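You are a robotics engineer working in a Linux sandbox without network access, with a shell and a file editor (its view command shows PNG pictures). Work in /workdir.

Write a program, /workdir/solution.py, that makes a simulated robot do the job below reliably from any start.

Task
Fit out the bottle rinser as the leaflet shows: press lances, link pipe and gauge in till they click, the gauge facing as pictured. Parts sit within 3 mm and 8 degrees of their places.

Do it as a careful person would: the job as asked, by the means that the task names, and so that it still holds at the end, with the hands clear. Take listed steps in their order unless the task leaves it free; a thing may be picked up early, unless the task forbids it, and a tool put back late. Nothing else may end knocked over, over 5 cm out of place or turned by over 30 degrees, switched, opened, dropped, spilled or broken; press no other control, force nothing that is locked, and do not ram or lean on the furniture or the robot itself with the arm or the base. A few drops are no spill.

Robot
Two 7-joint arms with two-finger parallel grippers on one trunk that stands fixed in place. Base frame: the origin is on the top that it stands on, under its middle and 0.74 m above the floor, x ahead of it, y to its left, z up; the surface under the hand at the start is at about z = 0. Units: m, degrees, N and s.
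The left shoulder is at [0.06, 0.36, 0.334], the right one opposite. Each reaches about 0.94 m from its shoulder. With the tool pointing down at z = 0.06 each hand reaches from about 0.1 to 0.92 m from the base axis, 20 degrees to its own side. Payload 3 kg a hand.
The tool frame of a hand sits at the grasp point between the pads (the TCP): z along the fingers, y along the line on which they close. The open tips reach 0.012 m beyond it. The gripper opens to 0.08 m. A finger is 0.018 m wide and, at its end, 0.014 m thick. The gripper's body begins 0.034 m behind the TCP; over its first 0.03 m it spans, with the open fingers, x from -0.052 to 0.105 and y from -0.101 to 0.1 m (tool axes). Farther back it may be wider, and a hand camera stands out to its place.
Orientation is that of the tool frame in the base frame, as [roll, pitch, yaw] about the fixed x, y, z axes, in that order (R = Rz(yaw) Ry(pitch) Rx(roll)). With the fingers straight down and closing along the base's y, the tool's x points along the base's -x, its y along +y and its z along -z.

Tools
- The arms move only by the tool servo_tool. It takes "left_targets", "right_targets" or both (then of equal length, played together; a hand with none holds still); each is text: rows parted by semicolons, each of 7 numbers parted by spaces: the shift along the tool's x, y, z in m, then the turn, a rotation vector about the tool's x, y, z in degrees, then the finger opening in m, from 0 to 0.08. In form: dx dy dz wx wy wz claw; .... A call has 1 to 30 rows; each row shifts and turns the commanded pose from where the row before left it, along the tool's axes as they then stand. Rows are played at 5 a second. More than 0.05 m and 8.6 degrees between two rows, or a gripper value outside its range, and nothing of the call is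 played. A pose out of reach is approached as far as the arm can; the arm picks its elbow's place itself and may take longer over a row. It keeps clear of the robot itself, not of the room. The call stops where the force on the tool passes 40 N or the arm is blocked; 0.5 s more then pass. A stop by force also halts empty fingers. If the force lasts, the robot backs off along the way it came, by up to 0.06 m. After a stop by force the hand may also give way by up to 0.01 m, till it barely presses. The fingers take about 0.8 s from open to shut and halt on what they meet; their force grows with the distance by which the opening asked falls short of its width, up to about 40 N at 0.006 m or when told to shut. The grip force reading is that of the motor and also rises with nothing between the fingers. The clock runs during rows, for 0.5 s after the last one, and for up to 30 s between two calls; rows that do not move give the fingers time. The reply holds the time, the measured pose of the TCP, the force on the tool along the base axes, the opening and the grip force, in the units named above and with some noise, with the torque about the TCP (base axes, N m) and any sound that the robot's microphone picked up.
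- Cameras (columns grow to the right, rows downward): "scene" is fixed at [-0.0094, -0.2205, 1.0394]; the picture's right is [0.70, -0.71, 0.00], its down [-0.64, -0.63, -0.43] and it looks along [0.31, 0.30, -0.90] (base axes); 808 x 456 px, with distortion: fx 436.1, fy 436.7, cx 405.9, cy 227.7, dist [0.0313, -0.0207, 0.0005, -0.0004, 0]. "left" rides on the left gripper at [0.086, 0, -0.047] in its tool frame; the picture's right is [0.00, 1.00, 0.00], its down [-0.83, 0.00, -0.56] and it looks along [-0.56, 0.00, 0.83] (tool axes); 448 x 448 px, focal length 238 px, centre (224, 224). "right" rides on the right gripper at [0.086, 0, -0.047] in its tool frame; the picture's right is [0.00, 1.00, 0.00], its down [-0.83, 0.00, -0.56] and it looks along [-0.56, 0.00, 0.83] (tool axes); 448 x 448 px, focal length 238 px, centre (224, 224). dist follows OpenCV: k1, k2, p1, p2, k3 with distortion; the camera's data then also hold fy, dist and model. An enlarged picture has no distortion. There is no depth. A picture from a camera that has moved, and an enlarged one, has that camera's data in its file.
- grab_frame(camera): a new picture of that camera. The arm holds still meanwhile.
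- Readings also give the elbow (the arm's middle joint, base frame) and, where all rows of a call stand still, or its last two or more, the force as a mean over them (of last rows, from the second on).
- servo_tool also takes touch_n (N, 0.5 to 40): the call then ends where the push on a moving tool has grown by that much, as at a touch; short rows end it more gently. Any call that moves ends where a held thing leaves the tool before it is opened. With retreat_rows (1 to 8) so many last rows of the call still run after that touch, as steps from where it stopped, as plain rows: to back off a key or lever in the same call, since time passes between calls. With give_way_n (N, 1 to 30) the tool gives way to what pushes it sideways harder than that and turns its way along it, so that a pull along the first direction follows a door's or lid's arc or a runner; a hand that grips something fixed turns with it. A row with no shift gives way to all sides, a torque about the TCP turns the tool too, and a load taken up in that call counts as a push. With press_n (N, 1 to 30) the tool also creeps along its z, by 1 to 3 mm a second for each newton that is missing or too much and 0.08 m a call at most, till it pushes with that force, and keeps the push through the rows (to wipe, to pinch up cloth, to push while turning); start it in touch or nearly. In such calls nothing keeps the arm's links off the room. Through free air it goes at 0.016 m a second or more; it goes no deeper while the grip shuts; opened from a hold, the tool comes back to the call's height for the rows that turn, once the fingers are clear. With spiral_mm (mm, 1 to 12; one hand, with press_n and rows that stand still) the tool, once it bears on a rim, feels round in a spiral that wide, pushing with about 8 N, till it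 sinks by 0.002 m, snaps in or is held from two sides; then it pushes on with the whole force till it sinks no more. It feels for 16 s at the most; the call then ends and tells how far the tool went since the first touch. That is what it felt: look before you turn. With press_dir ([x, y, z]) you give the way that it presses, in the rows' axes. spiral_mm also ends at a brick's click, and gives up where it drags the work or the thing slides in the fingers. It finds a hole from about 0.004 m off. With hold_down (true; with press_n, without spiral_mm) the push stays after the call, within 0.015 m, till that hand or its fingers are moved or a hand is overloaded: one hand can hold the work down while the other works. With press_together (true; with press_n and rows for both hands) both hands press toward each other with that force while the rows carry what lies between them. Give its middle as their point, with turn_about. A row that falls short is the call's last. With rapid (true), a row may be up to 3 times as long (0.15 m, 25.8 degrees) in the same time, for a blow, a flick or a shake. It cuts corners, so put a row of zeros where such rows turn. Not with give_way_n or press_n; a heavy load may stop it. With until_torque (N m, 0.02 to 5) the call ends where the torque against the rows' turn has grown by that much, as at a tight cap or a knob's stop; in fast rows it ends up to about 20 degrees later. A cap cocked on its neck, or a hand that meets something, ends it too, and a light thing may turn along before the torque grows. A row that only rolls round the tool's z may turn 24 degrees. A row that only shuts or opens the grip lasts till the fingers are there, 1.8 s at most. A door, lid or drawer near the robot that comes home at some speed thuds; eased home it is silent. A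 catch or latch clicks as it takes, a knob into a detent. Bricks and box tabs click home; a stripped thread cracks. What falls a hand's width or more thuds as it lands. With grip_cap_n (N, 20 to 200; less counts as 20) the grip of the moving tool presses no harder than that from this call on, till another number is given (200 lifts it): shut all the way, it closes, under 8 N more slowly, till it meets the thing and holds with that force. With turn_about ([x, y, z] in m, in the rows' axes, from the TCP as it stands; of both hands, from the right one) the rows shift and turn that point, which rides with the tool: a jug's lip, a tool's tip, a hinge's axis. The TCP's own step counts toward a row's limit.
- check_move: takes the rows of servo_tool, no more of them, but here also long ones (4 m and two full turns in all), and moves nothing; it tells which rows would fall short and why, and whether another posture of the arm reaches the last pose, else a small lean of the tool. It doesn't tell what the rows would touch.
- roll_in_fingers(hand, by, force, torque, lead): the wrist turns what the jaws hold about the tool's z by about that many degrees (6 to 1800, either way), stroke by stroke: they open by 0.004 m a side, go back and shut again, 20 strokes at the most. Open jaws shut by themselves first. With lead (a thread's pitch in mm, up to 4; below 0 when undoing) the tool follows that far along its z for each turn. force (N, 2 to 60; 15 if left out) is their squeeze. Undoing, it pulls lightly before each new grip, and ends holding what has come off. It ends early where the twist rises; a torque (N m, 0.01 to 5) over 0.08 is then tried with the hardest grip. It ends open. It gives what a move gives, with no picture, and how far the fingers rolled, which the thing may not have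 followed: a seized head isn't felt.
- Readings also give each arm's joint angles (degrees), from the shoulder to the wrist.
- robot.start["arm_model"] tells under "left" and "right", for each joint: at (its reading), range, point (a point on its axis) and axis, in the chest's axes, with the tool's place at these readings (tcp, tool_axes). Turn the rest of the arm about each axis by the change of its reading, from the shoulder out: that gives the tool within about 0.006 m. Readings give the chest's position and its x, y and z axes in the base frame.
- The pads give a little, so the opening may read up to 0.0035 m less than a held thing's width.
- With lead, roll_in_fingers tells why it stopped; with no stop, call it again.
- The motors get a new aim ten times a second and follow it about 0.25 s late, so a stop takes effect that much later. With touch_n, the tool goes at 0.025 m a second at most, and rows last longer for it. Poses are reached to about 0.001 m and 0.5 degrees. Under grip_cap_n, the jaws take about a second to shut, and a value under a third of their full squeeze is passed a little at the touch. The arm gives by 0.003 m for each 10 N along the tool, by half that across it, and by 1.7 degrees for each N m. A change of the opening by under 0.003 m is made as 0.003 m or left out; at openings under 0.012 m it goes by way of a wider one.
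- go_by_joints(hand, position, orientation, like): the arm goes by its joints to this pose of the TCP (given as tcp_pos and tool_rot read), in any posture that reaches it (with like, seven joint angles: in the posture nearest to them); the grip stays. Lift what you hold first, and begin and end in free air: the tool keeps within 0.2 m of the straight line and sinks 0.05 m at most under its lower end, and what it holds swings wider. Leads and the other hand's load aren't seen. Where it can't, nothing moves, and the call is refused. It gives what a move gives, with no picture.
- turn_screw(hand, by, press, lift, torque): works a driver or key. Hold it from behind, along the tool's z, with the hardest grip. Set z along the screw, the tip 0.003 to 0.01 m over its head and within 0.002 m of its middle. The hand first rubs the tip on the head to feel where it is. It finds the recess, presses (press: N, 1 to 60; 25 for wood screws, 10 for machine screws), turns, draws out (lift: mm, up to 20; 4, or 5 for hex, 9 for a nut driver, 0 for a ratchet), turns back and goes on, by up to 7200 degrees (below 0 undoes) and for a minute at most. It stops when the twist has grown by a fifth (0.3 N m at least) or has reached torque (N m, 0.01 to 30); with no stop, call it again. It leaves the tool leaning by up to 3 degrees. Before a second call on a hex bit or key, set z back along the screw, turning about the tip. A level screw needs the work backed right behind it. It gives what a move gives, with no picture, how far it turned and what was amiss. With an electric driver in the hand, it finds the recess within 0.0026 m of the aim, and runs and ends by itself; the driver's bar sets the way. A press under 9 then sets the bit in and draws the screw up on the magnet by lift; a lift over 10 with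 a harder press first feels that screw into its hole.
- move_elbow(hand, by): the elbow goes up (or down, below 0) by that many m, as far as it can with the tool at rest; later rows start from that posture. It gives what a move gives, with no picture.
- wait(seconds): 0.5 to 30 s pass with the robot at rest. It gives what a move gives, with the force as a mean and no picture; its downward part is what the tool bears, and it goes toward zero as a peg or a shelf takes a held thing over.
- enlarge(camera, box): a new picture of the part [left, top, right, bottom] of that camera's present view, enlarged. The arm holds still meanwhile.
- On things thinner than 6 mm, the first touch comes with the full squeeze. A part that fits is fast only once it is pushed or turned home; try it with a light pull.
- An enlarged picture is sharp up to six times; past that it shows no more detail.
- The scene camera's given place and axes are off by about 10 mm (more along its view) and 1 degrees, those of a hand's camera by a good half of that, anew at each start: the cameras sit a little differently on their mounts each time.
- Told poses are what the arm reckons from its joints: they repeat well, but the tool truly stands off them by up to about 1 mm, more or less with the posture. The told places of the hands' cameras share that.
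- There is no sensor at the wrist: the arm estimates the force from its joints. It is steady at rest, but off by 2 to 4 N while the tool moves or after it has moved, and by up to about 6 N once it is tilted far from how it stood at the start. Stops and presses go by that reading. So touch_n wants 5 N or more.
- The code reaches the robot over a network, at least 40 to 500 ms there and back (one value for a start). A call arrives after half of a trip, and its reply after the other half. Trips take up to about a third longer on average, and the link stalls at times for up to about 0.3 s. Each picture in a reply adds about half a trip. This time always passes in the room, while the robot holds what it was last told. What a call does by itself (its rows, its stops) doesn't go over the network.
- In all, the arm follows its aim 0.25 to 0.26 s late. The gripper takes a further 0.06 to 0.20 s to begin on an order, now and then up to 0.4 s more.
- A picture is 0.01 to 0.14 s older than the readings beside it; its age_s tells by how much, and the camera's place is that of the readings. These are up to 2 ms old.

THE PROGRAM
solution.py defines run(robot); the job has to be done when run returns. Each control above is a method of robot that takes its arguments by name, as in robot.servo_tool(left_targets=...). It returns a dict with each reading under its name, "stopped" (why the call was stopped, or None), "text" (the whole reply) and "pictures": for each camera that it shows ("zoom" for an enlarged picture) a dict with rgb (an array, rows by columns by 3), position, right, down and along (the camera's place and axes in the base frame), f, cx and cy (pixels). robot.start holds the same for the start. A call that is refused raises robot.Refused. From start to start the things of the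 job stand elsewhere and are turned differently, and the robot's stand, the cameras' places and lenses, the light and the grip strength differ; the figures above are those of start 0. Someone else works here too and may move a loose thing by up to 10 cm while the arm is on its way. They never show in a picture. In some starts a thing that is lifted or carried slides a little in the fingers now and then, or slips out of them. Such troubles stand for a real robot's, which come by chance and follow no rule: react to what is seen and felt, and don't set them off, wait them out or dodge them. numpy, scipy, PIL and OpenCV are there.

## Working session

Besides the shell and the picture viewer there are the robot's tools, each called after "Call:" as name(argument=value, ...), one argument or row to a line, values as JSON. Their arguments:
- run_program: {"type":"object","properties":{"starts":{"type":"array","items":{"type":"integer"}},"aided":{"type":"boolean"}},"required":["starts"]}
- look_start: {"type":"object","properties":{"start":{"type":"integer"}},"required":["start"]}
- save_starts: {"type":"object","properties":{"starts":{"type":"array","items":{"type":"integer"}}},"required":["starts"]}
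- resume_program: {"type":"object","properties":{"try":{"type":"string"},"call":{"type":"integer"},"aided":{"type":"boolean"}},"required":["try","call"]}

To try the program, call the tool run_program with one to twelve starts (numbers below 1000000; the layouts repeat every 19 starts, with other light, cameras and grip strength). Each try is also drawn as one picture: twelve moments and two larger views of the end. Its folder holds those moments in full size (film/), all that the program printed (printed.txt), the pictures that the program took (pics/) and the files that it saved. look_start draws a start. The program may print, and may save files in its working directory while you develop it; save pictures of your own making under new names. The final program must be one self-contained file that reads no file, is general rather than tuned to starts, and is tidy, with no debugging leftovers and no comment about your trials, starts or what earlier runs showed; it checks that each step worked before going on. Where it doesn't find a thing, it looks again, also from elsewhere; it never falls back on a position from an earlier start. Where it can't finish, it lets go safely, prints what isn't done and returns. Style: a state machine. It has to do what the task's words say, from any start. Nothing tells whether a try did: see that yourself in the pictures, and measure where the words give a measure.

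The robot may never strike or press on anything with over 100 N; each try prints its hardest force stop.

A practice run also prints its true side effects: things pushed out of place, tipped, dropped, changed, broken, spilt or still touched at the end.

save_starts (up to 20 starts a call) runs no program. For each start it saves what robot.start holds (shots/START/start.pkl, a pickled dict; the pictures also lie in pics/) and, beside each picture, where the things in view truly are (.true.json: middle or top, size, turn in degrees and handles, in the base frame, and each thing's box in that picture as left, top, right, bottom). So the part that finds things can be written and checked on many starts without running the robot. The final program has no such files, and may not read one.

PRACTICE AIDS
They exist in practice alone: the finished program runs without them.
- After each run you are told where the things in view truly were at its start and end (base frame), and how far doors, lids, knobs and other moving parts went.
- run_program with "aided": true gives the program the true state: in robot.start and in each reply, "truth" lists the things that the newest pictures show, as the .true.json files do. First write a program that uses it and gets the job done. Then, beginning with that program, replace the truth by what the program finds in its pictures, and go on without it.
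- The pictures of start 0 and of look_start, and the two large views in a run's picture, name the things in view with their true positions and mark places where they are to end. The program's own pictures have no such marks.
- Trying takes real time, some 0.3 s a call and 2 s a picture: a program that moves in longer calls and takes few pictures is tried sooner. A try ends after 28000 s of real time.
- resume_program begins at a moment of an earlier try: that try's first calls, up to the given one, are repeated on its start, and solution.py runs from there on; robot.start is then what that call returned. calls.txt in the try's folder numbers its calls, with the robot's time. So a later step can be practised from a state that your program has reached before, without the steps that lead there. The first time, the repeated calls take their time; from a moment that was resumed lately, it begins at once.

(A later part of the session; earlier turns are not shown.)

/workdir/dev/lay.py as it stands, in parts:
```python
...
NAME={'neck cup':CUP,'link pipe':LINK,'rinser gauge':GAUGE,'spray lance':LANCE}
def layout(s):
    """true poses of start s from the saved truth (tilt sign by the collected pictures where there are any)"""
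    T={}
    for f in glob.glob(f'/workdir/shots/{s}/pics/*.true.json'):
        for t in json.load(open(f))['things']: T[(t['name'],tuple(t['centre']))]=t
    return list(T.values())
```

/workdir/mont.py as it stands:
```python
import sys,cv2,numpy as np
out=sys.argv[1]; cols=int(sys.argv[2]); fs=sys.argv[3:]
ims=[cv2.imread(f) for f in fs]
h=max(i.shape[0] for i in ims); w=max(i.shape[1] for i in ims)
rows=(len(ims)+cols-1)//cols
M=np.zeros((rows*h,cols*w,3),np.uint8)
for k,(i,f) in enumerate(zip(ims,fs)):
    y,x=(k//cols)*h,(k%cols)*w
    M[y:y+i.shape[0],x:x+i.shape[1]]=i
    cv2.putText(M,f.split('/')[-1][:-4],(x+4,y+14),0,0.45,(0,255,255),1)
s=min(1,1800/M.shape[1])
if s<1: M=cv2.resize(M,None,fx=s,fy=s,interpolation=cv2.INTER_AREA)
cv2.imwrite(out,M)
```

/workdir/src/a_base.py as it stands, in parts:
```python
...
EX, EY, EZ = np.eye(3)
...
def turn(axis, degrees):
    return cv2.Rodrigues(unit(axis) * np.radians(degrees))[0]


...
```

```bash
cd /workdir && cat src/e_kin.py src/f_cell.py src/g_arm.py
```

```text
# ---------------------------------------------------------------- arm kinematics

class Chain:
    """Kinematics of one arm, for many postures at once. Joint angles are in degrees."""

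    def __init__(self, model, chest):
        self.zero = np.array(model["at"], float)
        self.low, self.high = np.array(model["range"], float).T
        self.points = place(chest, model["point"])
        self.axes = unit(np.array(model["axis"]) @ chest[:3, :3].T)
        tool = np.array(model["tool_axes"], float)
        self.tool = chest @ pose(axes(tool[2], tool[0]), model["tcp"])

    def forward(self, q):
        """Tool poses, and the joints' points and axes."""
        R, p = np.tile(np.eye(3), (len(q), 1, 1)), np.zeros((len(q), 3))
        points, ways = [], []
        for point, axis, a in zip(self.points, self.axes, np.radians(q - self.zero).T[..., None, None]):
            points.append(R @ point + p)
            ways.append(R @ axis)
            K = np.cross(np.eye(3), axis)
            R = R @ (np.eye(3) + np.sin(a) * K + (1 - np.cos(a)) * K @ K)
            p = points[-1] - R @ point
        tools = np.tile(np.eye(4), (len(q), 1, 1))
        tools[:, :3, :3], tools[:, :3, 3] = R, p
        return tools @ self.tool, np.stack(points, 1), np.stack(ways, 1)

    def spine(self, q):
        """The shoulder, elbow, wrist and the top of the hand for each posture."""
        tools, points, _ = self.forward(q)
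        return np.stack([points[:, 1], points[:, 3], points[:, 4], points[:, 6] - 0.107 * tools[:, :3, 2]], 1)

    def margin(self, q):
        return np.minimum(q - self.low, self.high - q).min(-1)

    def step(self, q, goals, wish=0.0):
        """One least-squares step toward the goals; wish is followed as far as the tool stays put."""
        tools, points, ways = self.forward(q)
        spin = Rotation.from_matrix(goals[:, :3, :3] @ tools[:, :3, :3].transpose(0, 2, 1)).as_rotvec()
        miss = np.hstack([goals[:, :3, 3] - tools[:, :3, 3], 0.2 * spin])
        J = np.concatenate([np.cross(ways, tools[:, None, :3, 3] - points), 0.2 * ways], 2)
        Jt, size = J.transpose(0, 2, 1), np.linalg.norm(miss, axis=1)
        wish = np.radians(wish + 0 * q)[..., None]
        damping = (1e-5 + 0.05 * size ** 2)[:, None, None] * np.eye(6)
        move = (wish + J @ np.linalg.solve(Jt @ J + damping, miss[..., None] - Jt @ wish))[..., 0]
        move *= np.minimum(1, 0.4 / (np.abs(move).max(1, keepdims=True) + 1e-9))
        return np.clip(q + np.degrees(move), self.low, self.high), size

    def follow(self, q, path):
        """The postures along a path of near poses with the least joint motion, or None if out of reach."""
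        q, postures = np.array([q], float), []
        for goal in path:
            for _ in range(3):
                q, miss = self.step(q, goal[None])
            if miss[0] > 2 * MM or self.margin(q)[0] < 2:
                return None
            postures.append(q[0])
        return np.array(postures)

    def solve(self, goals, easy):
        """For each goal a posture near the easy one, and its room to the joint limits (below 0: none)."""
        wrists = np.linspace(self.low[6], self.high[6], 7)[1::2]
        q = np.tile([np.r_[easy[:6], wrist] for wrist in wrists], (len(goals), 1))
        goals = np.repeat(goals, len(wrists), 0)
        for k in range(32):
            away = np.maximum(0, 25 - (q - self.low)) - np.maximum(0, 25 - (self.high - q))
            q, miss = self.step(q, goals, (0.5 * away + 0.05 * (easy - q) * (np.arange(7) < 6)) * (k < 26))
        room = np.where(miss < MM, self.margin(q), -1).reshape(-1, len(wrists))
        best = room.argmax(1) + len(wrists) * np.arange(len(room))
        return q[best], room.max(1)


# ---------------------------------------------------------------- what is where

@dataclass(eq=False)
class Part:
    kind: Kind
    pose: np.ndarray
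    views: list = field(default_factory=list)

    @property
    def body(self):
        return self.kind.shape, self.pose

    @property
    def middle(self):
        return place(self.pose, self.kind.shape.middle)


class Cell:
    """The board, the pan, the loose parts and the steps that are done."""

    def __init__(self):
        self.board = self.pan = None
        self.surveyed = False
        self.loose, self.done = [], set()

    def seat(self, step):
        return self.pan @ STEPS[step][1]

    def fitted(self, steps=None):
        return [(STEPS[step][0].shape, self.seat(step)) for step in (self.done if steps is None else steps)]

    def missing(self, kind):
        """How many parts of a kind are needed and not yet found."""
        needed = sum(k is kind and step not in self.done for step, (k, _) in enumerate(STEPS))
        return needed - sum(part.kind is kind for part in self.loose)

    def ground(self):
        return [(TABLE, pose())] + ([] if self.board is None else [(BOARD, self.board)])

    def things(self, but=None):
        """The pan and the parts that no hand holds."""
        if self.pan is None:
            return []
        return [(PAN.shape, self.pan)] + self.fitted() + [part.body for part in self.loose if part is not but]

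    def obstacles(self, but=None):
        """All that stands on the ground or around it."""
        if self.board is None:
            return [(TRUNK, pose()), (SIDE_WALL, SIDE_WALL_AT_NEAREST)]
        room = (BACK_WALL, SIDE_WALL, SHELF) + (() if self.surveyed else (UNSURVEYED,))
        return ([(TRUNK, pose()), (LEAFLET[0], self.board @ LEAFLET[1])] + [(shape, self.board) for shape in room]
                + [(shape, self.board @ pose(p=(x * MM, y * MM, 0))) for shape, (x, y) in BOARD_FITTINGS]
                + self.things(but))


# ---------------------------------------------------------------- the arms

DOWN = axes(-EZ, -EX)
ROW, ROW_TURN = 0.045, 8.0
LINK_RADIUS = 0.075
TRAVEL_GAP = 12 * MM


class Arm:
    """One arm with its hand, its camera and the part that it holds."""

    def __init__(self, robot, name, readings, cell):
        self.robot, self.name, self.readings, self.cell = robot, name, readings, cell
        chest = pose(np.array(readings["chest axes"]).T, readings["chest position"])
        self.chain = Chain(readings["arm_model"][name], chest)
        self.shoulder = self.chain.points[1]
        self.column = Shape(Tube(np.outer([0, 1], EZ) * (self.shoulder[2] / MM), 92, ""), step=30 * MM)
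        self.rest = pose(DOWN, self.shoulder * [1, 0.97, 0] + [0.27, 0, 0.62])
        self.easy = self.chain.solve([self.rest], self.joints * [0, 1, 0, 1, 0, 1, 1])[0][0]
        self.mount = NOMINAL_MOUNT.copy()
        self.opening = FULL_OPENING
        self.other = self.part = self.hold = self.grasp = None
        self.snaps = 0

    @property
    def tool(self):
        R = Rotation.from_euler("xyz", self.readings[self.name + "_tool_rot"], degrees=True).as_matrix()
        return pose(R, self.readings[self.name + "_tcp_pos"])

    @property
    def joints(self):
        return np.array(self.readings[self.name + "_joint angles"], float)

    @property
    def width(self):
        return self.readings[self.name + "_gripper_width"]

    def call(self, control, **arguments):
        try:
            reply = getattr(self.robot, control)(**arguments)
        except self.robot.Refused as refusal:
            raise Trouble(f"{control} was refused: {refusal}") from refusal
        self.readings.update(reply)
        self.snaps += sum(str(reply.get("heard")).count(sound) for sound in ("snap", "click"))
        return reply

    # ---- clearance

    def bodies(self):
        """The arm, the hand and its load as obstacles."""
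        links = Shape(Tube(self.chain.spine(self.joints[None])[0] / MM, LINK_RADIUS / MM, ""), step=50 * MM)
        load = [(self.part.kind.shape, self.tool @ self.hold)] if self.part else []
        return [(links, pose()), (hand_shape(self.width), self.tool)] + load

    def columns(self):
        return [(arm.column, pose(p=arm.shoulder * [1, 1, 0])) for arm in (self, self.other)]

    def link_gaps(self, postures, obstacles):
        """For each posture, the least distance of the forearm and wrist to the obstacles."""
        spine = self.chain.spine(postures)
        balls = np.concatenate([np.linspace(spine[:, 1], spine[:, 2], 8), spine[None, :, 3]])
        return np.min([shape.distance(local(M, balls)).min(0) for shape, M in obstacles], 0) - LINK_RADIUS

    def keeps_clear(self, tools, postures, obstacles):
        """Whether a way keeps its distance, or at least the distance that its ends have."""
        bodies = [(hand_shape(self.width), np.eye(4))] + ([(self.part.kind.shape, self.hold)] if self.part else [])
        for shape, M in bodies:
            for others in (obstacles, self.columns()):
                gap = gaps(shape, np.array(tools) @ M, others, TRAVEL_GAP)
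                if gap.min() < min(gap[0], gap[-1]) - MM:
                    return False
        gap = self.link_gaps(postures, obstacles + self.columns()[1:])
        return gap.min() >= min(gap[0] - MM, 0)

    # ---- finding a way

    def line(self, q, start, legs):
        """The poses and postures along straight legs, or None if the arm can't follow them."""
        tools = [start]
        for goal, long_way in legs:
            tools += sweep(tools[-1], goal, ROW / 3, ROW_TURN / 2, long_way)
        postures = self.chain.follow(q, tools)
        return None if postures is None else (tools, postures)

    def route(self, goal, then=(), obstacles=None):
        """The lowest clear way to the goal from which the arm can go on straight through the poses then.

        It is a list of legs (pose, how), where how is a posture for a move by joints, or else
        tells whether the hand spins the long way round. None if there is no way."""
        if obstacles is None:
            obstacles = self.cell.ground() + self.cell.obstacles() + self.other.bodies()
        start, onward = self.tool, [(M, False) for M in then]
        lowest = min(start[2, 3], goal[2, 3])
        for rise, long_way in itertools.product((0, 0.04, 0.08, 0.13, 0.2), (False, True)):
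            legs = [(raised(start, lowest + rise), False), (raised(goal, lowest + rise), long_way), (goal, False)]
            way = self.line(self.joints, start, legs)
            if way and self.line(way[1][-1], goal, onward) and self.keeps_clear(*way, obstacles):
                return legs
        last, room = self.chain.solve([then[-1] if then else goal], self.easy)
        back = room[0] > 0 and self.line(last[0], then[-1] if then else goal, onward[-2::-1] + [(goal, False)])
        for height in (0.25, 0.35, 0.45) if back else ():
            up = self.line(self.joints, start, [(raised(start, height), False)])
            down = self.line(back[1][-1], goal, [(raised(goal, height), False)])
            if up and down:
                swing = np.linspace(up[1][-1], down[1][-1], 40)
                tools = up[0] + list(self.chain.forward(swing)[0]) + down[0][::-1]
                if self.keeps_clear(tools, np.vstack([up[1], swing, down[1][::-1]]), obstacles):
                    return [(up[0][-1], False), (down[0][-1], down[1][-1]), (goal, False)]
        return None

    # ---- moving

    def play(self, path, **options):
        """Servos through the poses; tells why it stopped, if it did."""
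        steps = [twist(inverse(A) @ B) for A, B in zip([self.tool] + path, path)]
        rows = [" ".join(f"{v:.5f}" for v in (*step[:3], *np.degrees(step[3:]), self.opening)) for step in steps]
        for first in range(0, len(rows), 30):
            reply = self.call("servo_tool", **{self.name + "_targets": "; ".join(rows[first:first + 30])}, **options)
            if reply["stopped"]:
                return reply["stopped"]
        return None

    def stand(self, rows, **options):
        return self.play([self.tool] * rows, **options)

    def drive(self, legs):
        """Goes along the legs of a route."""
        for by_joints, group in itertools.groupby(legs, lambda leg: np.ndim(leg[1]) > 0):
            path = [self.tool]
            for goal, how in group:
                if by_joints:
                    orientation = Rotation.from_matrix(goal[:3, :3]).as_euler("xyz", degrees=True)
                    stopped = self.call("go_by_joints", hand=self.name, position=goal[:3, 3].tolist(),
                                        orientation=orientation.tolist(), like=how.tolist())["stopped"]
                elif how or not np.allclose(goal, path[-1], atol=2 * MM):
                    path += sweep(path[-1], goal, ROW, ROW_TURN, how) + [goal]
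            if not by_joints:
                stopped = self.play(path[1:] + path[-1:]) if path[1:] else None
            if stopped:
                raise Trouble(f"the {self.name} arm {stopped}")
        distance, turned = apart(self.tool, legs[-1][0])
        if distance > 15 * MM or turned > 5:
            raise Trouble(f"the {self.name} arm fell short of its goal")

    def travel(self, goal, then=()):
        legs = self.route(goal, then)
        if legs is None:
            raise Trouble(f"the {self.name} arm has no clear way")
        self.drive(legs)

    def straight(self, goal):
        self.drive([(goal, False)])

    def settle(self, goal):
        """Takes up the last millimetres to a near pose."""
        for _ in range(3):
            distance, turned = apart(self.tool, goal)
            if distance < 0.5 * MM and turned < 0.4:
                break
            if stopped := self.play(sweep(self.tool, goal, ROW / 2, ROW_TURN / 2) + [goal] * 2):
                raise Trouble(f"the {self.name} arm {stopped}")

    def feel(self, goal, force=8):
        """Goes slowly toward a pose; tells whether a touch ended the move."""
        return bool(self.play(sweep(self.tool, goal, 4 * MM, 1) + [goal], touch_n=force))

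    def fingers(self, opening, **options):
        self.opening = min(opening, FULL_OPENING)
        self.stand(2, **options)

    def park(self):
        """Goes high up on its own side, out of the other arm's way, and eases its posture."""
        if apart(self.tool, self.rest)[0] > 20 * MM:
            self.travel(self.rest)
        if np.abs(self.joints - self.easy).max() > 15:
            self.drive([(self.rest, self.easy)])

    # ---- looking

    def viewpoint(self, target, distance, heading, lean):
        """The tool pose whose camera looks at the target, leaning from straight down toward the heading."""
        R = turn(EZ, heading) @ turn(EY, -lean) @ axes(-EZ, EY)
        return pose(R, target - distance * R[:, 2]) @ inverse(self.mount)

    def look(self, target=None, radius=None):
        """A picture: the whole view, or the part of it around a point, enlarged."""
        if target is None:
            picture = self.call("grab_frame", camera=self.name)["pictures"][self.name]
        else:
            whole = self.robot.start["pictures"][self.name]
            size = whole["rgb"].shape[0]
            x, y, depth = local(self.tool @ self.mount, target)
            half = np.clip(radius / max(depth, MM) * whole["f"], size / 12 + 1, size / 2)
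            u, v = np.clip(np.array([x, y]) / max(depth, MM) * whole["f"] + size / 2, half, size - half)
            box = [round(side) for side in (u - half, v - half, u + half, v + half)]
            picture = self.call("enlarge", camera=self.name, box=box)["pictures"]["zoom"]
        blockers = [(hand_shape(self.width, camera=False), self.tool, MM),
                    (hand_shape(self.other.width), self.other.tool, MM)]
        return View(picture, self.tool, self.mount, blockers)
```

```bash
cd /workdir && cat src/h_find.py src/i_plan.py dev/collect.py
```

```text
# ---------------------------------------------------------------- finding things

COARSE_TO_FINE, FINE = (5, 3.5, 2.5, 1.5, 1, 0.7), (2, 1.5, 1, 0.7)


def ray(view, pixel, heights):
    """The points at these heights that appear at a pixel."""
    eye, way = view.camera[:3, 3], view.camera[:3, :3] @ np.r_[(pixel - view.centre) / view.f, 1]
    return eye + np.outer((np.array(heights) - eye[2]) / min(way[2], -0.1), way)


def blobs(view, colour, smallest):
    """The middles of the patches of a colour, largest first; smallest is an area on the table."""
    _, _, stats, middles = cv2.connectedComponentsWithStats(np.uint8(view.tints[colour] > 0.5))
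    area = stats[:, cv2.CC_STAT_AREA] * (view.camera[2, 3] / view.f) ** 2
    return [middles[k] for k in np.argsort(-area) if k and area[k] > smallest]


def coloured_spots(kind, views):
    """Where the patches of a kind's colour are, from two views."""
    heights = np.arange(0, 0.1, 2 * MM)
    for view, second in (views, views[::-1]):
        partners = np.reshape(blobs(second, kind.colour, kind.patch), (-1, 2))
        for pixel in blobs(view, kind.colour, kind.patch):
            points = ray(view, pixel, heights)
            miss = np.linalg.norm(second.project(points)[0][:, None] - partners, axis=2).min(1, initial=99)
            yield points[miss.argmin()] if miss.min() < 6 else ray(view, pixel, [0.02])[0]


def round_spots(kind, views, middle, rests):
    """Where the outline of a kind shows in the views around a point, best first."""
    shifts, spots = grid(*[np.arange(-48, 49, 4)] * 2), []
    for tile, R in itertools.product(grid(range(-250, 251, 100), range(-400, 401, 100)), rests):
        M = pose(R, middle * [1, 1, 0] + tile + 0.025 * EZ - R @ kind.mark * MM)
        score = np.mean([agreement(view, kind.shape, M, shifts, 3 * MM) for view in views], 0).reshape(25, 25)
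        peaks = np.flatnonzero((score == cv2.dilate(score, np.ones((9, 9)))) & (score > 0.3))
        spots += [(score.flat[k], place(M, np.array(kind.mark) * MM) + shifts[k]) for k in peaks]
    return sorted(spots, key=lambda spot: -spot[0])


def recognise(kind, point, views, others=(), span=12):
    """The pose of a thing whose mark lies within span (mm) of a point, and how well it fits the views."""
    steps = np.linspace(-span, span, 9)
    shifts, trials = grid(steps, steps, steps[::2]), []
    for R in kind.rests:
        M = pose(R, point - R @ kind.mark * MM)
        score = sum(agreement(view, kind.shape, M, shifts, span / 5 * MM) for view in views)
        trials.append((score.max(), shifted(M, shifts[score.argmax()])))
    trials.sort(key=lambda trial: -trial[0])
    fits = [fit(kind.shape, M, views, COARSE_TO_FINE, others) for _, M in trials[:5]]
    return fit(kind.shape, max(fits, key=lambda found: found[1])[0], views, FINE, others)


def locate_sockets(M, views, span, others=()):
    """The pose of the pan, looked for within span (mm) of M, and how well it fits the views."""
    steps = np.arange(-span, span + 1, 1.5)
    shifts = grid(steps, steps)
    trials = [(score.max(), shifted(M, shifts[score.argmax()] + z * MM * EZ)) for z in range(-span, span + 1, 4)
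              for score in [sum(agreement(view, SOCKETS, shifted(M, z * MM * EZ), shifts, MM, others)
                                for view in views)]]
    return fit(SOCKETS, max(trials, key=lambda trial: trial[0])[1], views, (3, 2) + FINE, others)


def calibrate(sightings, pan):
    """Finds how the cameras sit on the hands from (arm, tool pose, pan in the camera's frame) triples.
    Corrects the arms' mounts; gives the pan's pose and the misfits of the sightings."""
    arms = list(dict.fromkeys(arm for arm, _, _ in sightings))

    def unpack(x):
        return pan @ small(x[:6]), {arm: NOMINAL_MOUNT @ small(v) for arm, v in zip(arms, x[6:].reshape(-1, 6))}

    def misfits(x):
        M, mounts = unpack(x)
        return np.array([twist(inverse(M) @ tool @ mounts[arm] @ seen) for arm, tool, seen in sightings])

    def residuals(x):
        M = unpack(x)[0]
        return np.r_[(misfits(x) / tolerances([0.5] * 3, (0.4, 0.4, 0.2))).ravel(),
                     (x[6:].reshape(-1, 6) / tolerances([8] * 3, [1] * 3)).ravel(),
                     (M[2, 3] - SOCKET_HEIGHT) / (0.5 * MM), M[:2, 2] / np.radians(0.15)]

    x = least_squares(residuals, np.zeros(6 + 6 * len(arms)), loss="soft_l1", x_scale=MM).x
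    M, mounts = unpack(x)
    for arm in arms:
        arm.mount[:] = mounts[arm]
    return M, np.linalg.norm(misfits(x)[:, :3], axis=1)


# ---------------------------------------------------------------- planning

STAND_OFF, LIFT, HOVER = 55 * MM, 70 * MM, 8 * MM
STEEPEST = 50
LEAST_GAP, AMPLE_GAP, GROUND_GAP = 1.5 * MM, 10 * MM, 1.2 * MM
HANDOVER_COST, DETOUR_COST = 3, 12


@dataclass
class Pick:
    arm: Arm
    part: Part
    pose: np.ndarray
    grasp: Grasp

    @property
    def tool(self):
        return self.pose @ self.grasp.tool


def lean_of(tools):
    return angle(np.array(tools)[..., :3, 2], -EZ)


def finger_gaps(grasp, tools, obstacles):
    """How far the hand, open or shut, stays from the obstacles at each pose."""
    return np.minimum(*(gaps(hand_shape(w), tools, obstacles, AMPLE_GAP) for w in (grasp.opening, grasp.width)))


def way_gap(grasp, tool, obstacles, rise=0.0):
    """How far the hand stays from the obstacles as it comes in open, and as it rises shut."""
    steps = np.array([0, 0.15, 0.3, 0.5, 0.75, 1])
    coming = gaps(hand_shape(grasp.opening), [backed(tool, s * STAND_OFF) for s in steps], obstacles, AMPLE_GAP)
    rising = gaps(hand_shape(grasp.width), [shifted(tool, s * rise * EZ) for s in steps], obstacles, AMPLE_GAP)
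    return min(coming.min(), rising.min())


def gap_cost(gap):
    return np.where(gap < LEAST_GAP, np.inf, ((AMPLE_GAP - gap) / (5 * MM)) ** 2)


def reach_cost(arm, tools):
    """How awkward each pose is for the arm; infinite where it is out of reach."""
    postures, room = arm.chain.solve(np.array(tools), arm.easy)
    wrist_turn = np.abs(postures[:, 6] - arm.joints[6])
    return np.where(room < 4, np.inf, np.maximum(0, 15 - room) / 5 + wrist_turn / 360 + postures[:, 1].clip(0) / 90)


def ranked(costs, things):
    return [(costs[k], things[k]) for k in np.argsort(costs) if np.isfinite(costs[k])]


class Planner:
    """Chooses hands, grasps and meeting places that the arms reach and that keep clear of everything."""

    def __init__(self, cell, arms):
        self.cell, self.arms = cell, arms
        self.failures = collections.Counter()

    def obstacles(self, but=None):
        return self.cell.obstacles(but) + self.arms[0].columns()

    def placings(self, arm, step, grasp, hold):
        """The tool poses that seat the held part, with their costs, best first."""
        kind, obstacles = STEPS[step][0], self.obstacles()
        tools = [seat @ inverse(hold) for seat in kind.alike(self.cell.seat(step))]
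        if not grasp.final or lean_of(tools[0]) > STEEPEST:
            return
        costs = gap_cost(finger_gaps(grasp, tools, obstacles)) + reach_cost(arm, tools)
        for cost, tool in ranked(costs, tools):
            if way_gap(grasp, tool, obstacles, kind.travel + HOVER) >= LEAST_GAP:
                yield cost, tool

    def finishing(self, step):
        """A function that tells what it costs an arm to do the step with a grasp."""
        @functools.cache
        def cost(arm, grasp):
            return next(self.placings(arm, step, grasp, inverse(grasp.tool)), (np.inf,))[0]
        return cost

    @staticmethod
    def takings(giver, kind, held, hold, finishing):
        """The final grasps, with the part's pose in the giver's hand, by which the other hand can take over."""
        finals = [grasp for grasp in kind.grasps if grasp.final]
        for grasp in sorted(finals, key=lambda g: g.cost + finishing(giver.other, g)):
            if np.isinf(finishing(giver.other, grasp)):
                return
            for M in kind.alike(hold):
                tool = M @ grasp.tool
                if (tool[2, 2] < 0.15 and way_gap(grasp, tool, [(hand_shape(held.width), pose())]) > 4 * MM
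                        and way_gap(held, pose(), [(hand_shape(grasp.width), tool)]) > 4 * MM):
                    yield grasp, M

    def fits_between_fingers(self, pick):
        """What it costs to come near enough to the things round a part; infinite if the hand would touch."""
        hand, kind = hand_shape(pick.grasp.opening), pick.part.kind
        if (gaps(hand, [pick.tool], self.cell.ground(), GROUND_GAP)[0] < GROUND_GAP
                or gaps(hand, [pick.grasp.tool], [(kind.shape, pose())], MM)[0] < MM):
            return np.inf
        return gap_cost(way_gap(pick.grasp, pick.tool, self.obstacles(pick.part), LIFT))

    def picks(self, step):
        """The ways to pick up a part for a step, best first."""
        kind, queue, finishing, order = STEPS[step][0], [], self.finishing(step), itertools.count()

        @functools.cache
        def sequel(arm, grasp):
            if np.isfinite(finishing(arm, grasp)):
                return finishing(arm, grasp)
            taking = next(self.takings(arm, kind, grasp, inverse(grasp.tool), finishing), None)
            return HANDOVER_COST if taking else DETOUR_COST

        for part in (part for part in self.cell.loose if part.kind is kind):
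            ways = [(M, g) for M in kind.alike(part.pose) for g in kind.grasps if lean_of(M @ g.tool) <= STEEPEST]
            tools = [M @ g.tool for M, g in ways]
            for arm in self.arms if ways else ():
                costs = reach_cost(arm, tools) + lean_of(tools) / 30
                costs += [g.cost + 2 * self.failures[arm, g] for _, g in ways]
                for cost, (M, g) in ranked(costs, ways):
                    least = cost + HANDOVER_COST * (not g.final)
                    heapq.heappush(queue, (least, next(order), cost, Pick(arm, part, M, g)))
        while queue:
            _, _, cost, pick = heapq.heappop(queue)
            if cost is None:
                yield pick
            elif np.isfinite(cost := cost + self.fits_between_fingers(pick)):
                heapq.heappush(queue, (cost + sequel(pick.arm, pick.grasp), next(order), None, pick))

    def meetings(self, giver, taker_tool):
        """Poses of the giver's tool where the other hand reaches taker_tool, given in the giver's frame."""
        pair = pose(axes(EZ + taker_tool[:3, 2] + 0.01 * EX, EZ - taker_tool[:3, 2]))
        facing = axes(-EZ, giver.other.shoulder - giver.shoulder)
        obstacles, pan = self.cell.ground() + self.obstacles(), self.cell.pan[:3, 3]
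        for height in (0.2, 0.26, 0.33):
            places = list(itertools.product((0.27, 0.33, 0.4), (-0.12, 0, 0.12), (0, -40, 40), (0, -30, 30), (0, -20, 20)))
            tools = np.array([pose(turn(EZ, yaw) @ turn(EY, pitch) @ turn(EX, roll) @ facing, (x, y, height))
                              for x, y, pitch, yaw, roll in places]) @ inverse(pair)
            costs = reach_cost(giver, tools) + reach_cost(giver.other, tools @ taker_tool)
            costs += [abs(pitch) / 60 + abs(yaw) / 40 + abs(roll) / 30 - 5 * min(0.12, np.hypot(x - pan[0], y - pan[1]))
                      for x, y, pitch, yaw, roll in places]
            for _, tool in ranked(costs, tools)[:12]:
                if gaps(hand_shape(FULL_OPENING), [tool, tool @ taker_tool], obstacles, 15 * MM).min() >= 15 * MM:
                    yield tool

    def free_places(self, arm):
        """Tool poses that put the held part down on a free piece of the board."""
        kind, obstacles = arm.part.kind, self.obstacles()
        spots = place(self.cell.board, grid(range(-100, 61, 20), range(-240, 241, 20)))
        free = np.min([shape.distance(local(M, spots + 0.015 * EZ)) for shape, M in obstacles], 0)
        spots = spots[np.argsort(-free)[:12]]
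        for R in list(kind.lies) + [(arm.tool @ arm.hold)[:3, :3]]:
            turned = [M for yawed in headings(R, pace=30) for M in kind.alike(pose(yawed))
                      if lean_of(M @ inverse(arm.hold)) <= STEEPEST + 15]
            turned.sort(key=lambda M: round(lean_of(M @ inverse(arm.hold))))
            foot = R @ kind.shape.middle * [1, 1, 0] + (kind.shape.points @ R[2]).min() * EZ
            parts = [pose(M[:3, :3], spot - M[:3, :3] @ kind.shape.middle * [1, 1, 0] - foot[2] * EZ)
                     for M in turned[:12] for spot in spots]
            tools = [M @ inverse(arm.hold) for M in parts]
            costs = reach_cost(arm, tools) + reach_cost(arm.other, tools).clip(0, 2) if tools else []
            for _, (M, tool) in ranked(costs, list(zip(parts, tools))):
                if (gaps(kind.shape, [M], obstacles, AMPLE_GAP)[0] > 5 * MM
                        and way_gap(arm.grasp, tool, obstacles, LIFT) > 5 * MM):
                    yield tool

def run(robot):
    import pickle,time
    np.set_printoptions(precision=4,suppress=True,linewidth=160)
    cell,readings=Cell(),dict(robot.start)
    left,right=arms=[Arm(robot,h,readings,cell) for h in HANDS]
    left.other,right.other=right,left
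    log=[]
    def look(arm,tag,*a):
        v=arm.look(*a); p=readings['pictures']['zoom' if a else arm.name]
        log.append(dict(tag=tag,cam=arm.name,pic={k:p[k] for k in('rgb','f','cx','cy')},tool=arm.tool,other=arm.other.tool,w=arm.width,truth=readings.get('truth'),target=a)); return v
    try:
        for arm in arms:
            T=arm.tool; arm.straight(pose(T[:3,:3],[0.38,T[1,3],max(T[2,3],0.3)]))
        left.park()
        right.travel(right.viewpoint(np.array([0.36,0,0]),0.45,0,0))
        v=look(right,'first')
        for px in blobs(v,'brass',400e-6)[:4]:
            p=ray(v,px,[0.036])[0]; z=look(right,'panzoom',p,0.2); t=time.time()
            M,met=recognise(PAN,p,[z],span=16); print('first',round(met,2))
            if met>0.6: break
        M=pose(axes(EZ,M[:3,0]),[*M[:2,3],SOCKET_HEIGHT])
        cell.pan=M; cell.board=M@BOARD_UNDER_PAN
        S=[];mets=[]
        for arm,s in((right,1),(left,-1)):
            arm.other.park()
            for heading,lean in((0,0),(0,34),(s*70,34),(s*130,30),(-s*70,25)):
                legs=arm.route(arm.viewpoint(M[:3,3],0.22,heading,lean))
                if legs is None: print('no route',arm.name,heading,lean); continue
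                arm.drive(legs); v=look(arm,'cal',M[:3,3],0.11)
                P,met=locate_sockets(M,[v],20 if not any(a is arm for a,_,_ in S) else 12); mets.append(round(float(met),2))
                if met>0.8: S.append((arm,v.tool,inverse(v.camera)@P)); M=calibrate(S,M)[0]
        cell.pan,mis=calibrate(S,M); cell.board=cell.pan@BOARD_UNDER_PAN
        print('pan',cell.pan[:3,3],np.degrees(twist(cell.pan)[3:]),'misfit',mis.max()*1000,mets)
        if 0: print(a.name,twist(inverse(NOMINAL_MOUNT)@a.mount)*[1e3,1e3,1e3,57.3,57.3,57.3])
        arm=left; c=cell.board[:3,3]
        for tag,T in(('A',arm.viewpoint(c+[0.10,0,0],0.42,0,0)),('B',arm.viewpoint(c+[0.07,0,0],0.46,0,25))):
            arm.travel(T); look(arm,'wide'+tag); truth=readings['truth']
            for t in truth:
                if t['name'] in('neck cup','link pipe','rinser gauge','spray lance'):
                    look(arm,t['name']+tag,np.array(t['centre']),0.07)
    finally:
        pickle.dump(dict(log=log,mounts={a.name:a.mount for a in arms},pan=cell.pan),open('log.pkl','wb'))
```

View /workdir/start0/pics/000_scene.png

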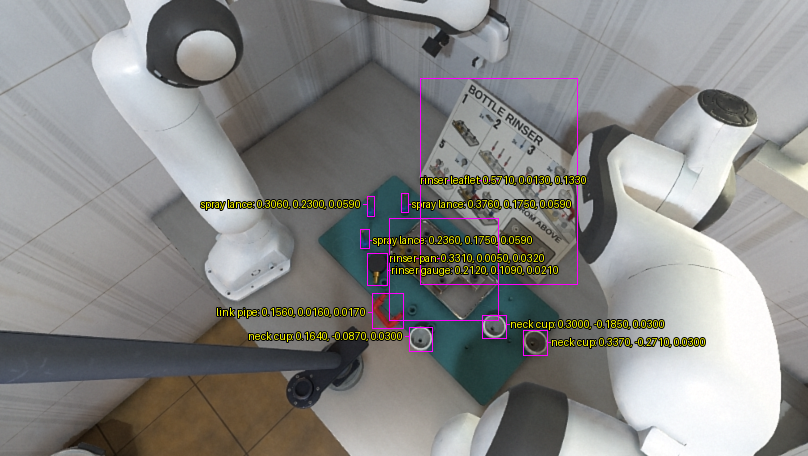

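```bash
cd /workdir && cat dev/dv.py dev/sv.py dev/t3.py dev/lay.py dev/mklay.py; ls runs; cat shots/0/*.true.json 2>/dev/null | head -80; ls shots/0 shots/0/pics
```

```text
import sys,pickle,glob,os,time,json
import numpy as np,cv2
np.set_printoptions(precision=4,suppress=True,linewidth=180)
def load(files,g):
    for f in files: exec(compile(open('/workdir/src/'+f).read(),f,'exec'),g)
def told(p):
    R=np.c_[p['right'],p['down'],p['along']]; u,_,v=np.linalg.svd(R); M=np.eye(4);M[:3,:3]=u@v;M[:3,3]=p['position']; return M
def draw(view,items,k=1,gain=1.3,label='',others=(),step=0.0015):
    im=cv2.resize(np.clip(view.image[:,:,::-1]*gain,0,255).astype(np.uint8),None,fx=k,fy=k,interpolation=cv2.INTER_CUBIC)
    for shape,M in items:
        _,px,_,col=view.edges_of(shape,M,step,others)
        for u,c in zip(px,col):
            cv2.circle(im,(int(((u[0]+.5)*k-.5)*8),int(((u[1]+.5)*k-.5)*8)),5,(0,255,0) if c else (255,0,255),-1,cv2.LINE_AA,shift=3)
    cv2.putText(im,label,(4,14),0,0.45,(0,255,255),1)
    return im
def sheet(ims,c,fn='/workdir/pics/a.png'):
    ims=list(ims)
    h=max(i.shape[0] for i in ims);w=max(i.shape[1] for i in ims)
    ims=[np.pad(i,((0,h-i.shape[0]),(0,w-i.shape[1]),(0,0))) for i in ims]
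    while len(ims)%c: ims.append(ims[0]*0)
    cv2.imwrite(fn,np.vstack([np.hstack(ims[k:k+c]) for k in range(0,len(ims),c)]))
def refine(G,fn,par,groups,iters=4,reach=0.0012,free=None,others=()):
    """groups: list of [views, pose]; fits the shape's numbers and the poses."""
    from scipy.spatial import cKDTree
    place,small,pose,fit=G['place'],G['small'],G['pose'],G['fit']
    par=dict(par); names=free or list(par)
    def resid(shape,M,v,tg,tn):
        _,px,ac,_=v.edges_of(shape,M,0.0005,others)
        _,i=cKDTree(np.c_[px,ac*8]).query(np.c_[tg,tn*8]); return np.sum((tg-px[i])*ac[i],1)
    for it in range(iters):
        shape=fn(**par); var=[fn(**{**par,n:par[n]+0.2}) for n in names]
        Js=[];rs=[];ws=[]
        for gi,g in enumerate(groups):
            for v in g[0]:
                M=g[1]; sc=v.f/v.project(place(M,shape.middle))[1]
                _,px,ac,col=v.edges_of(shape,M,0.001,others)
                f,c=v.nearest_edges(px,ac,col,max(2,reach*sc)); tg=px+f[:,None]*ac
                r=resid(shape,M,v,tg,ac); J=np.zeros((len(r),len(names)+6*len(groups)))
                for k,s in enumerate(var): J[:,k]=np.clip(-(resid(s,M,v,tg,ac)-r)/0.2,-sc*.0012,sc*.0012)
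                for k in range(6):
                    d=np.zeros(6); d[k]=0.0001 if k<3 else 0.002
                    J[:,len(names)+6*gi+k]=np.clip(-(resid(shape,M@small(d),v,tg,ac)-r)/0.1,-sc*.003,sc*.003)
                Js.append(J);rs.append(r);ws.append(c*np.clip(1-(r/max(2,reach*sc))**2,0,1)**2)
        J,r,w=np.vstack(Js),np.concatenate(rs),np.concatenate(ws); x=np.zeros(J.shape[1])
        for _ in range(8):
            ww=w/(1+((r-J@x)/0.6)**2); x=np.linalg.solve(J.T@(J*ww[:,None])+np.eye(len(x))*3,J.T@(ww*r))
        for k,n in enumerate(names): par[n]+=x[k]
        for gi,g in enumerate(groups):
            d=x[len(names)+6*gi:][:6]*[.001,.001,.001,.02,.02,.02]; g[1]=g[1]@small(d)
        print(it,'mad px %.2f'%np.median(np.abs(r[w>0.3])),{k:round(float(v),2) for k,v in par.items()})
    return par
from dv import *
load(sorted(f for f in os.listdir('/workdir/src')),globals())
def data(run):
    D=pickle.load(open(run+'/log.pkl','rb'))
    for e in D['log']:
        e['view']=View(e['pic'],e['tool'],D['mounts'][e['cam']],[(hand_shape(e['w'],False),e['tool'],MM),(hand_shape(0.08),e['other'],MM)]) if e['tag'][-1] in 'AB' or e['tag']=='first' else None
    return D
RUNS=[r for r in sorted(glob.glob('/workdir/runs/00[78]_*')) if not r.endswith('start2')]
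from sv import *
NAME={'neck cup':CUP,'link pipe':LINK,'rinser gauge':GAUGE,'spray lance':LANCE}
def desc(k,M,t):
    c=place(M,k.shape.middle); return '%s %d°/%d'%(np.round((c-t['centre'])*1000).astype(int).tolist(),angle(M[:3,2],EZ),t['tilt'])
ALL=[]
for r in RUNS[int(sys.argv[1])::2]:
    D=data(r); W=[e['view'] for e in D['log'] if e['tag'].startswith('wide')]
    truth=[t for e in D['log'] if e['tag']=='wideA' for t in e['truth'] if t['name'] in NAME]
    known=[(PAN.shape,D['pan'])]; wedge=(KEEP_OUT[0][0],D['pan']@BOARD_UNDER_PAN@KEEP_OUT[0][1])
    for k in(LANCE,LINK,GAUGE,CUP):
        spots=list(coloured_spots(k,W)) if k is not CUP else [p for _,p in round_spots(CUP,W,D['pan'][:3,3]-[.025,0,0],[UPRIGHT])]
        tried=[];n=0
        for p in spots:
            if any(np.linalg.norm(p-q)<0.02 for q in tried) or min(s.distance(local(M,p)) for s,M in known)<0.008 or wedge[0].distance(local(wedge[1],p))<-0.01: continue
            tried.append(p); t0=time.time(); M,met=recognise(k,p,W,known,span=12 if k is not CUP else 16); dt=time.time()-t0
            ag=np.mean([agreement(v,k.shape,M,np.zeros((1,3)),MM,known)[0] for v in W])
            t=min((t for t in truth if NAME[t['name']] is k),key=lambda t:np.linalg.norm(p-t['centre']))
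            if np.linalg.norm(p-t['centre'])<0.05:
                Z=[e['view'] for e in D['log'] if e['tag'][:-1]==t['name'] and np.linalg.norm(e['target'][0]-t['centre'])<0.002]
                M2,met2=recognise(k,place(M,np.array(k.mark)*MM),Z,known,span=6)
                ag2=np.mean([agreement(v,k.shape,M2,np.zeros((1,3)),MM,known)[0] for v in Z])
                ALL.append((k.name,met,met2))
                if met<0.65 or met2<0.82 or abs(angle(M2[:3,2],EZ)-t['tilt'])>2: print(r.split('_')[-1],k.name,'%.1fs wide %.2f %.2f'%(dt,met,ag),desc(k,M,t),'zoom %.2f %.2f'%(met2,ag2),desc(k,M2,t))
                known.append((k.shape,M2))
            else:
                n+=1
                if met>0.5: print('    false',k.name,(p-D['pan'][:3,3]).round(2),'%.2f %.2f'%(met,ag))
            if n>3: break

for k in NAME.values(): a=np.array([x[1:] for x in ALL if x[0]==k.name]); print(k.name,len(a),a.min(0),a.mean(0))
from dv import *
load(sorted(f for f in os.listdir('/workdir/src')),globals())
NAME={'neck cup':CUP,'link pipe':LINK,'rinser gauge':GAUGE,'spray lance':LANCE}
def layout(s):
    """true poses of start s from the saved truth (tilt sign by the collected pictures where there are any)"""
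    T={}
    for f in glob.glob(f'/workdir/shots/{s}/pics/*.true.json'):
        for t in json.load(open(f))['things']: T[(t['name'],tuple(t['centre']))]=t
    return list(T.values())
from sv import *
NAME={'neck cup':CUP,'link pipe':LINK,'rinser gauge':GAUGE,'spray lance':LANCE}
out={}
for r in RUNS[int(sys.argv[1])::2]:
    D=data(r); truth=[t for e in D['log'] if e['tag']=='wideA' for t in e['truth'] if t['name'] in NAME]; P=[]
    for t in truth:
        k=NAME[t['name']]
        if t['tilt']==0 and k is not LINK: M=pose(p=np.array(t['centre'])-k.shape.middle)
        else:
            Z=[e['view'] for e in D['log'] if e['tag'][:-1]==t['name'] and np.linalg.norm(e['target'][0]-t['centre'])<0.002]
            W=[e['view'] for e in D['log'] if e['tag'].startswith('wide')]
            p=t['centre'] if k is CUP else min(coloured_spots(k,W),key=lambda p:abs(np.linalg.norm(p-t['centre'])-0.023*(k is GAUGE)))
            M,_=recognise(k,np.array(p),Z)
        P.append((t['name'],M)); print(r.split('_')[-1],t['name'],t['yaw'],t['tilt'],np.round(Rotation.from_matrix(M[:3,:3]).as_euler('xyz',degrees=True))) if t['tilt'] else 0
    out[int(r.split('start')[-1])]=(D['pan'],P)
pickle.dump(out,open(f'dev/lay{sys.argv[1]}.pkl','wb'))
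002_start3
003_start6
004_start6
005_start6
006_start6
007_start0
007_start15
008_start1
008_start11
008_start14
008_start18
008_start2
008_start3
008_start4
008_start5
008_start7
008_start8
008_start9
shots/0:
pics
start.pkl

shots/0/pics:
000_left.json
000_left.png
000_left.true.json
000_right.json
000_right.png
000_right.true.json
000_scene.json
000_scene.png
000_scene.true.json
```

```bash
cd /workdir/dev && cat > l2.py <<'E'
from lay import *
for s in range(19):
    T=layout(s); pan=[t for t in T if t['name']=='rinser pan'][0]
    c=np.array(pan['centre']); print(s,'pan',c[:2],pan.get('yaw'),end=' | ')
    R=turn(EZ,-pan.get('yaw',0))
    for t in sorted(T,key=lambda t:t['name']):
        if t['name'] in NAME: 
            d=R@(np.array(t['centre'])-c)*1000
            print('%s(%d,%d,z%d y%d t%d)'%(t['name'].split()[-1][:2],d[0],d[1],t['centre'][2]*1000,t['yaw'],t['tilt']),end=' ')
    print()
E
python l2.py; cat ../shots/0/pics/000_scene.true.json | head -c 1500
```

```text
0 pan [0.331 0.005] -90.0 | pi(-11,-174,z17 y-96 t125) cu(189,-31,z30 y23 t0) cu(276,5,z30 y125 t0) cu(91,-167,z30 y-149 t0) ga(-104,-118,z21 y132 t90) la(-169,45,z59 y-90 t0) la(-225,-24,z59 y-90 t0) la(-170,-94,z59 y-90 t0) 
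1 pan [ 0.331 -0.044] -90.0 | pi(84,-141,z19 y-158 t95) cu(176,54,z30 y-90 t0) cu(235,-23,z30 y-90 t0) cu(268,-108,z30 y61 t0) ga(185,-132,z21 y-27 t90) la(-168,45,z59 y-90 t0) la(-224,-24,z59 y-90 t0) la(-169,-94,z59 y-90 t0) 
2 pan [ 0.381 -0.094] -90.0 | pi(34,-106,z19 y78 t95) cu(176,54,z30 y-90 t0) cu(270,-46,z30 y-4 t0) cu(160,-141,z30 y101 t0) ga(-252,87,z21 y75 t90) la(-168,45,z59 y-90 t0) la(-224,-24,z59 y-90 t0) la(-169,-94,z59 y-90 t0) 
{"time_s": 0.0, "things": [{"name": "neck cup", "centre": [0.3, -0.185, 0.03], "size": [0.05, 0.05, 0.04], "yaw": 23.0, "tilt": 0, "foot_top_z": [0.01, 0.05], "box": [482, 315, 506, 338]}, {"name": "neck cup", "centre": [0.337, -0.271, 0.03], "size": [0.05, 0.05, 0.04], "yaw": 125.0, "tilt": 0, "foot_top_z": [0.01, 0.05], "box": [523, 330, 547, 355]}, {"name": "neck cup", "centre": [0.164, -0.087, 0.03], "size": [0.05, 0.05, 0.04], "yaw": -149.0, "tilt": 0, "foot_top_z": [0.01, 0.05], "box": [409, 327, 432, 351]}, {"name": "spray lance", "centre": [0.376, 0.175, 0.059], "size": [0.018, 0.018, 0.098], "yaw": -90.0, "tilt": 0, "foot_top_z": [0.01, 0.108], "box": [401, 193, 408, 212]}, {"name": "spray lance", "centre": [0.306, 0.23, 0.059], "size": [0.018, 0.018, 0.098], "yaw": -90.0, "tilt": 0, "foot_top_z": [0.01, 0.108], "box": [367, 196, 374, 216]}, {"name": "spray lance", "centre": [0.236, 0.175, 0.059], "size": [0.018, 0.018, 0.098], "yaw": -90.0, "tilt": 0, "foot_top_z": [0.01, 0.108], "box": [360, 229, 369, 248]}, {"name": "link pipe", "centre": [0.156, 0.016, 0.017], "size": [0.078, 0.017, 0.056], "yaw": -96.0, "tilt": 125, "foot_top_z": [-0.006, 0.041], "box": [372, 293, 403, 328]}, {"name": "rinser gauge", "centre": [0.212, 0.109, 0.021], "size": [0.048, 0.022, 0.076], "yaw": 132.0, "tilt": 90, "foot_top_z": [0.01, 0.032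], "box": [367, 253, 387, 285]}, {"name": "rinser leaflet", "centre": [0.571, 0.013, 0.133], "size": [0.42, 0.193, 0.265], "yaw": -92.0, "tilt": 0, "fTraceback (most recent call last):
  File "/workdir/dev/l2.py", line 3, in <module>
    T=layout(s); pan=[t for t in T if t['name']=='rinser pan'][0]
                     ~~~~~~~~~~~~~~~~~~~~~~~~~~~~~~~~~~~~~~~~~^^^
IndexError: list index out of range
```

```bash
cd /workdir && ls runs/003_start6/pics | head -40 && python mont.py pics/a.png 2 runs/003_start6/pics/007*.png runs/003_start6/pics/009*.png runs/003_start6/pics/011*.png runs/003_start6/pics/013*.png
```

```text
000_left.json
000_left.png
000_right.json
000_right.png
000_scene.json
000_scene.png
005_right.json
005_right.png
006_zoom.json
006_zoom.png
007_zoom.json
007_zoom.png
008_zoom.json
008_zoom.png
009_zoom.json
009_zoom.png
010_zoom.json
010_zoom.png
011_zoom.json
011_zoom.png
012_zoom.json
012_zoom.png
013_zoom.json
013_zoom.png
016_right.json
016_right.png
017_zoom.json
017_zoom.png
018_scene.json
018_scene.png
```

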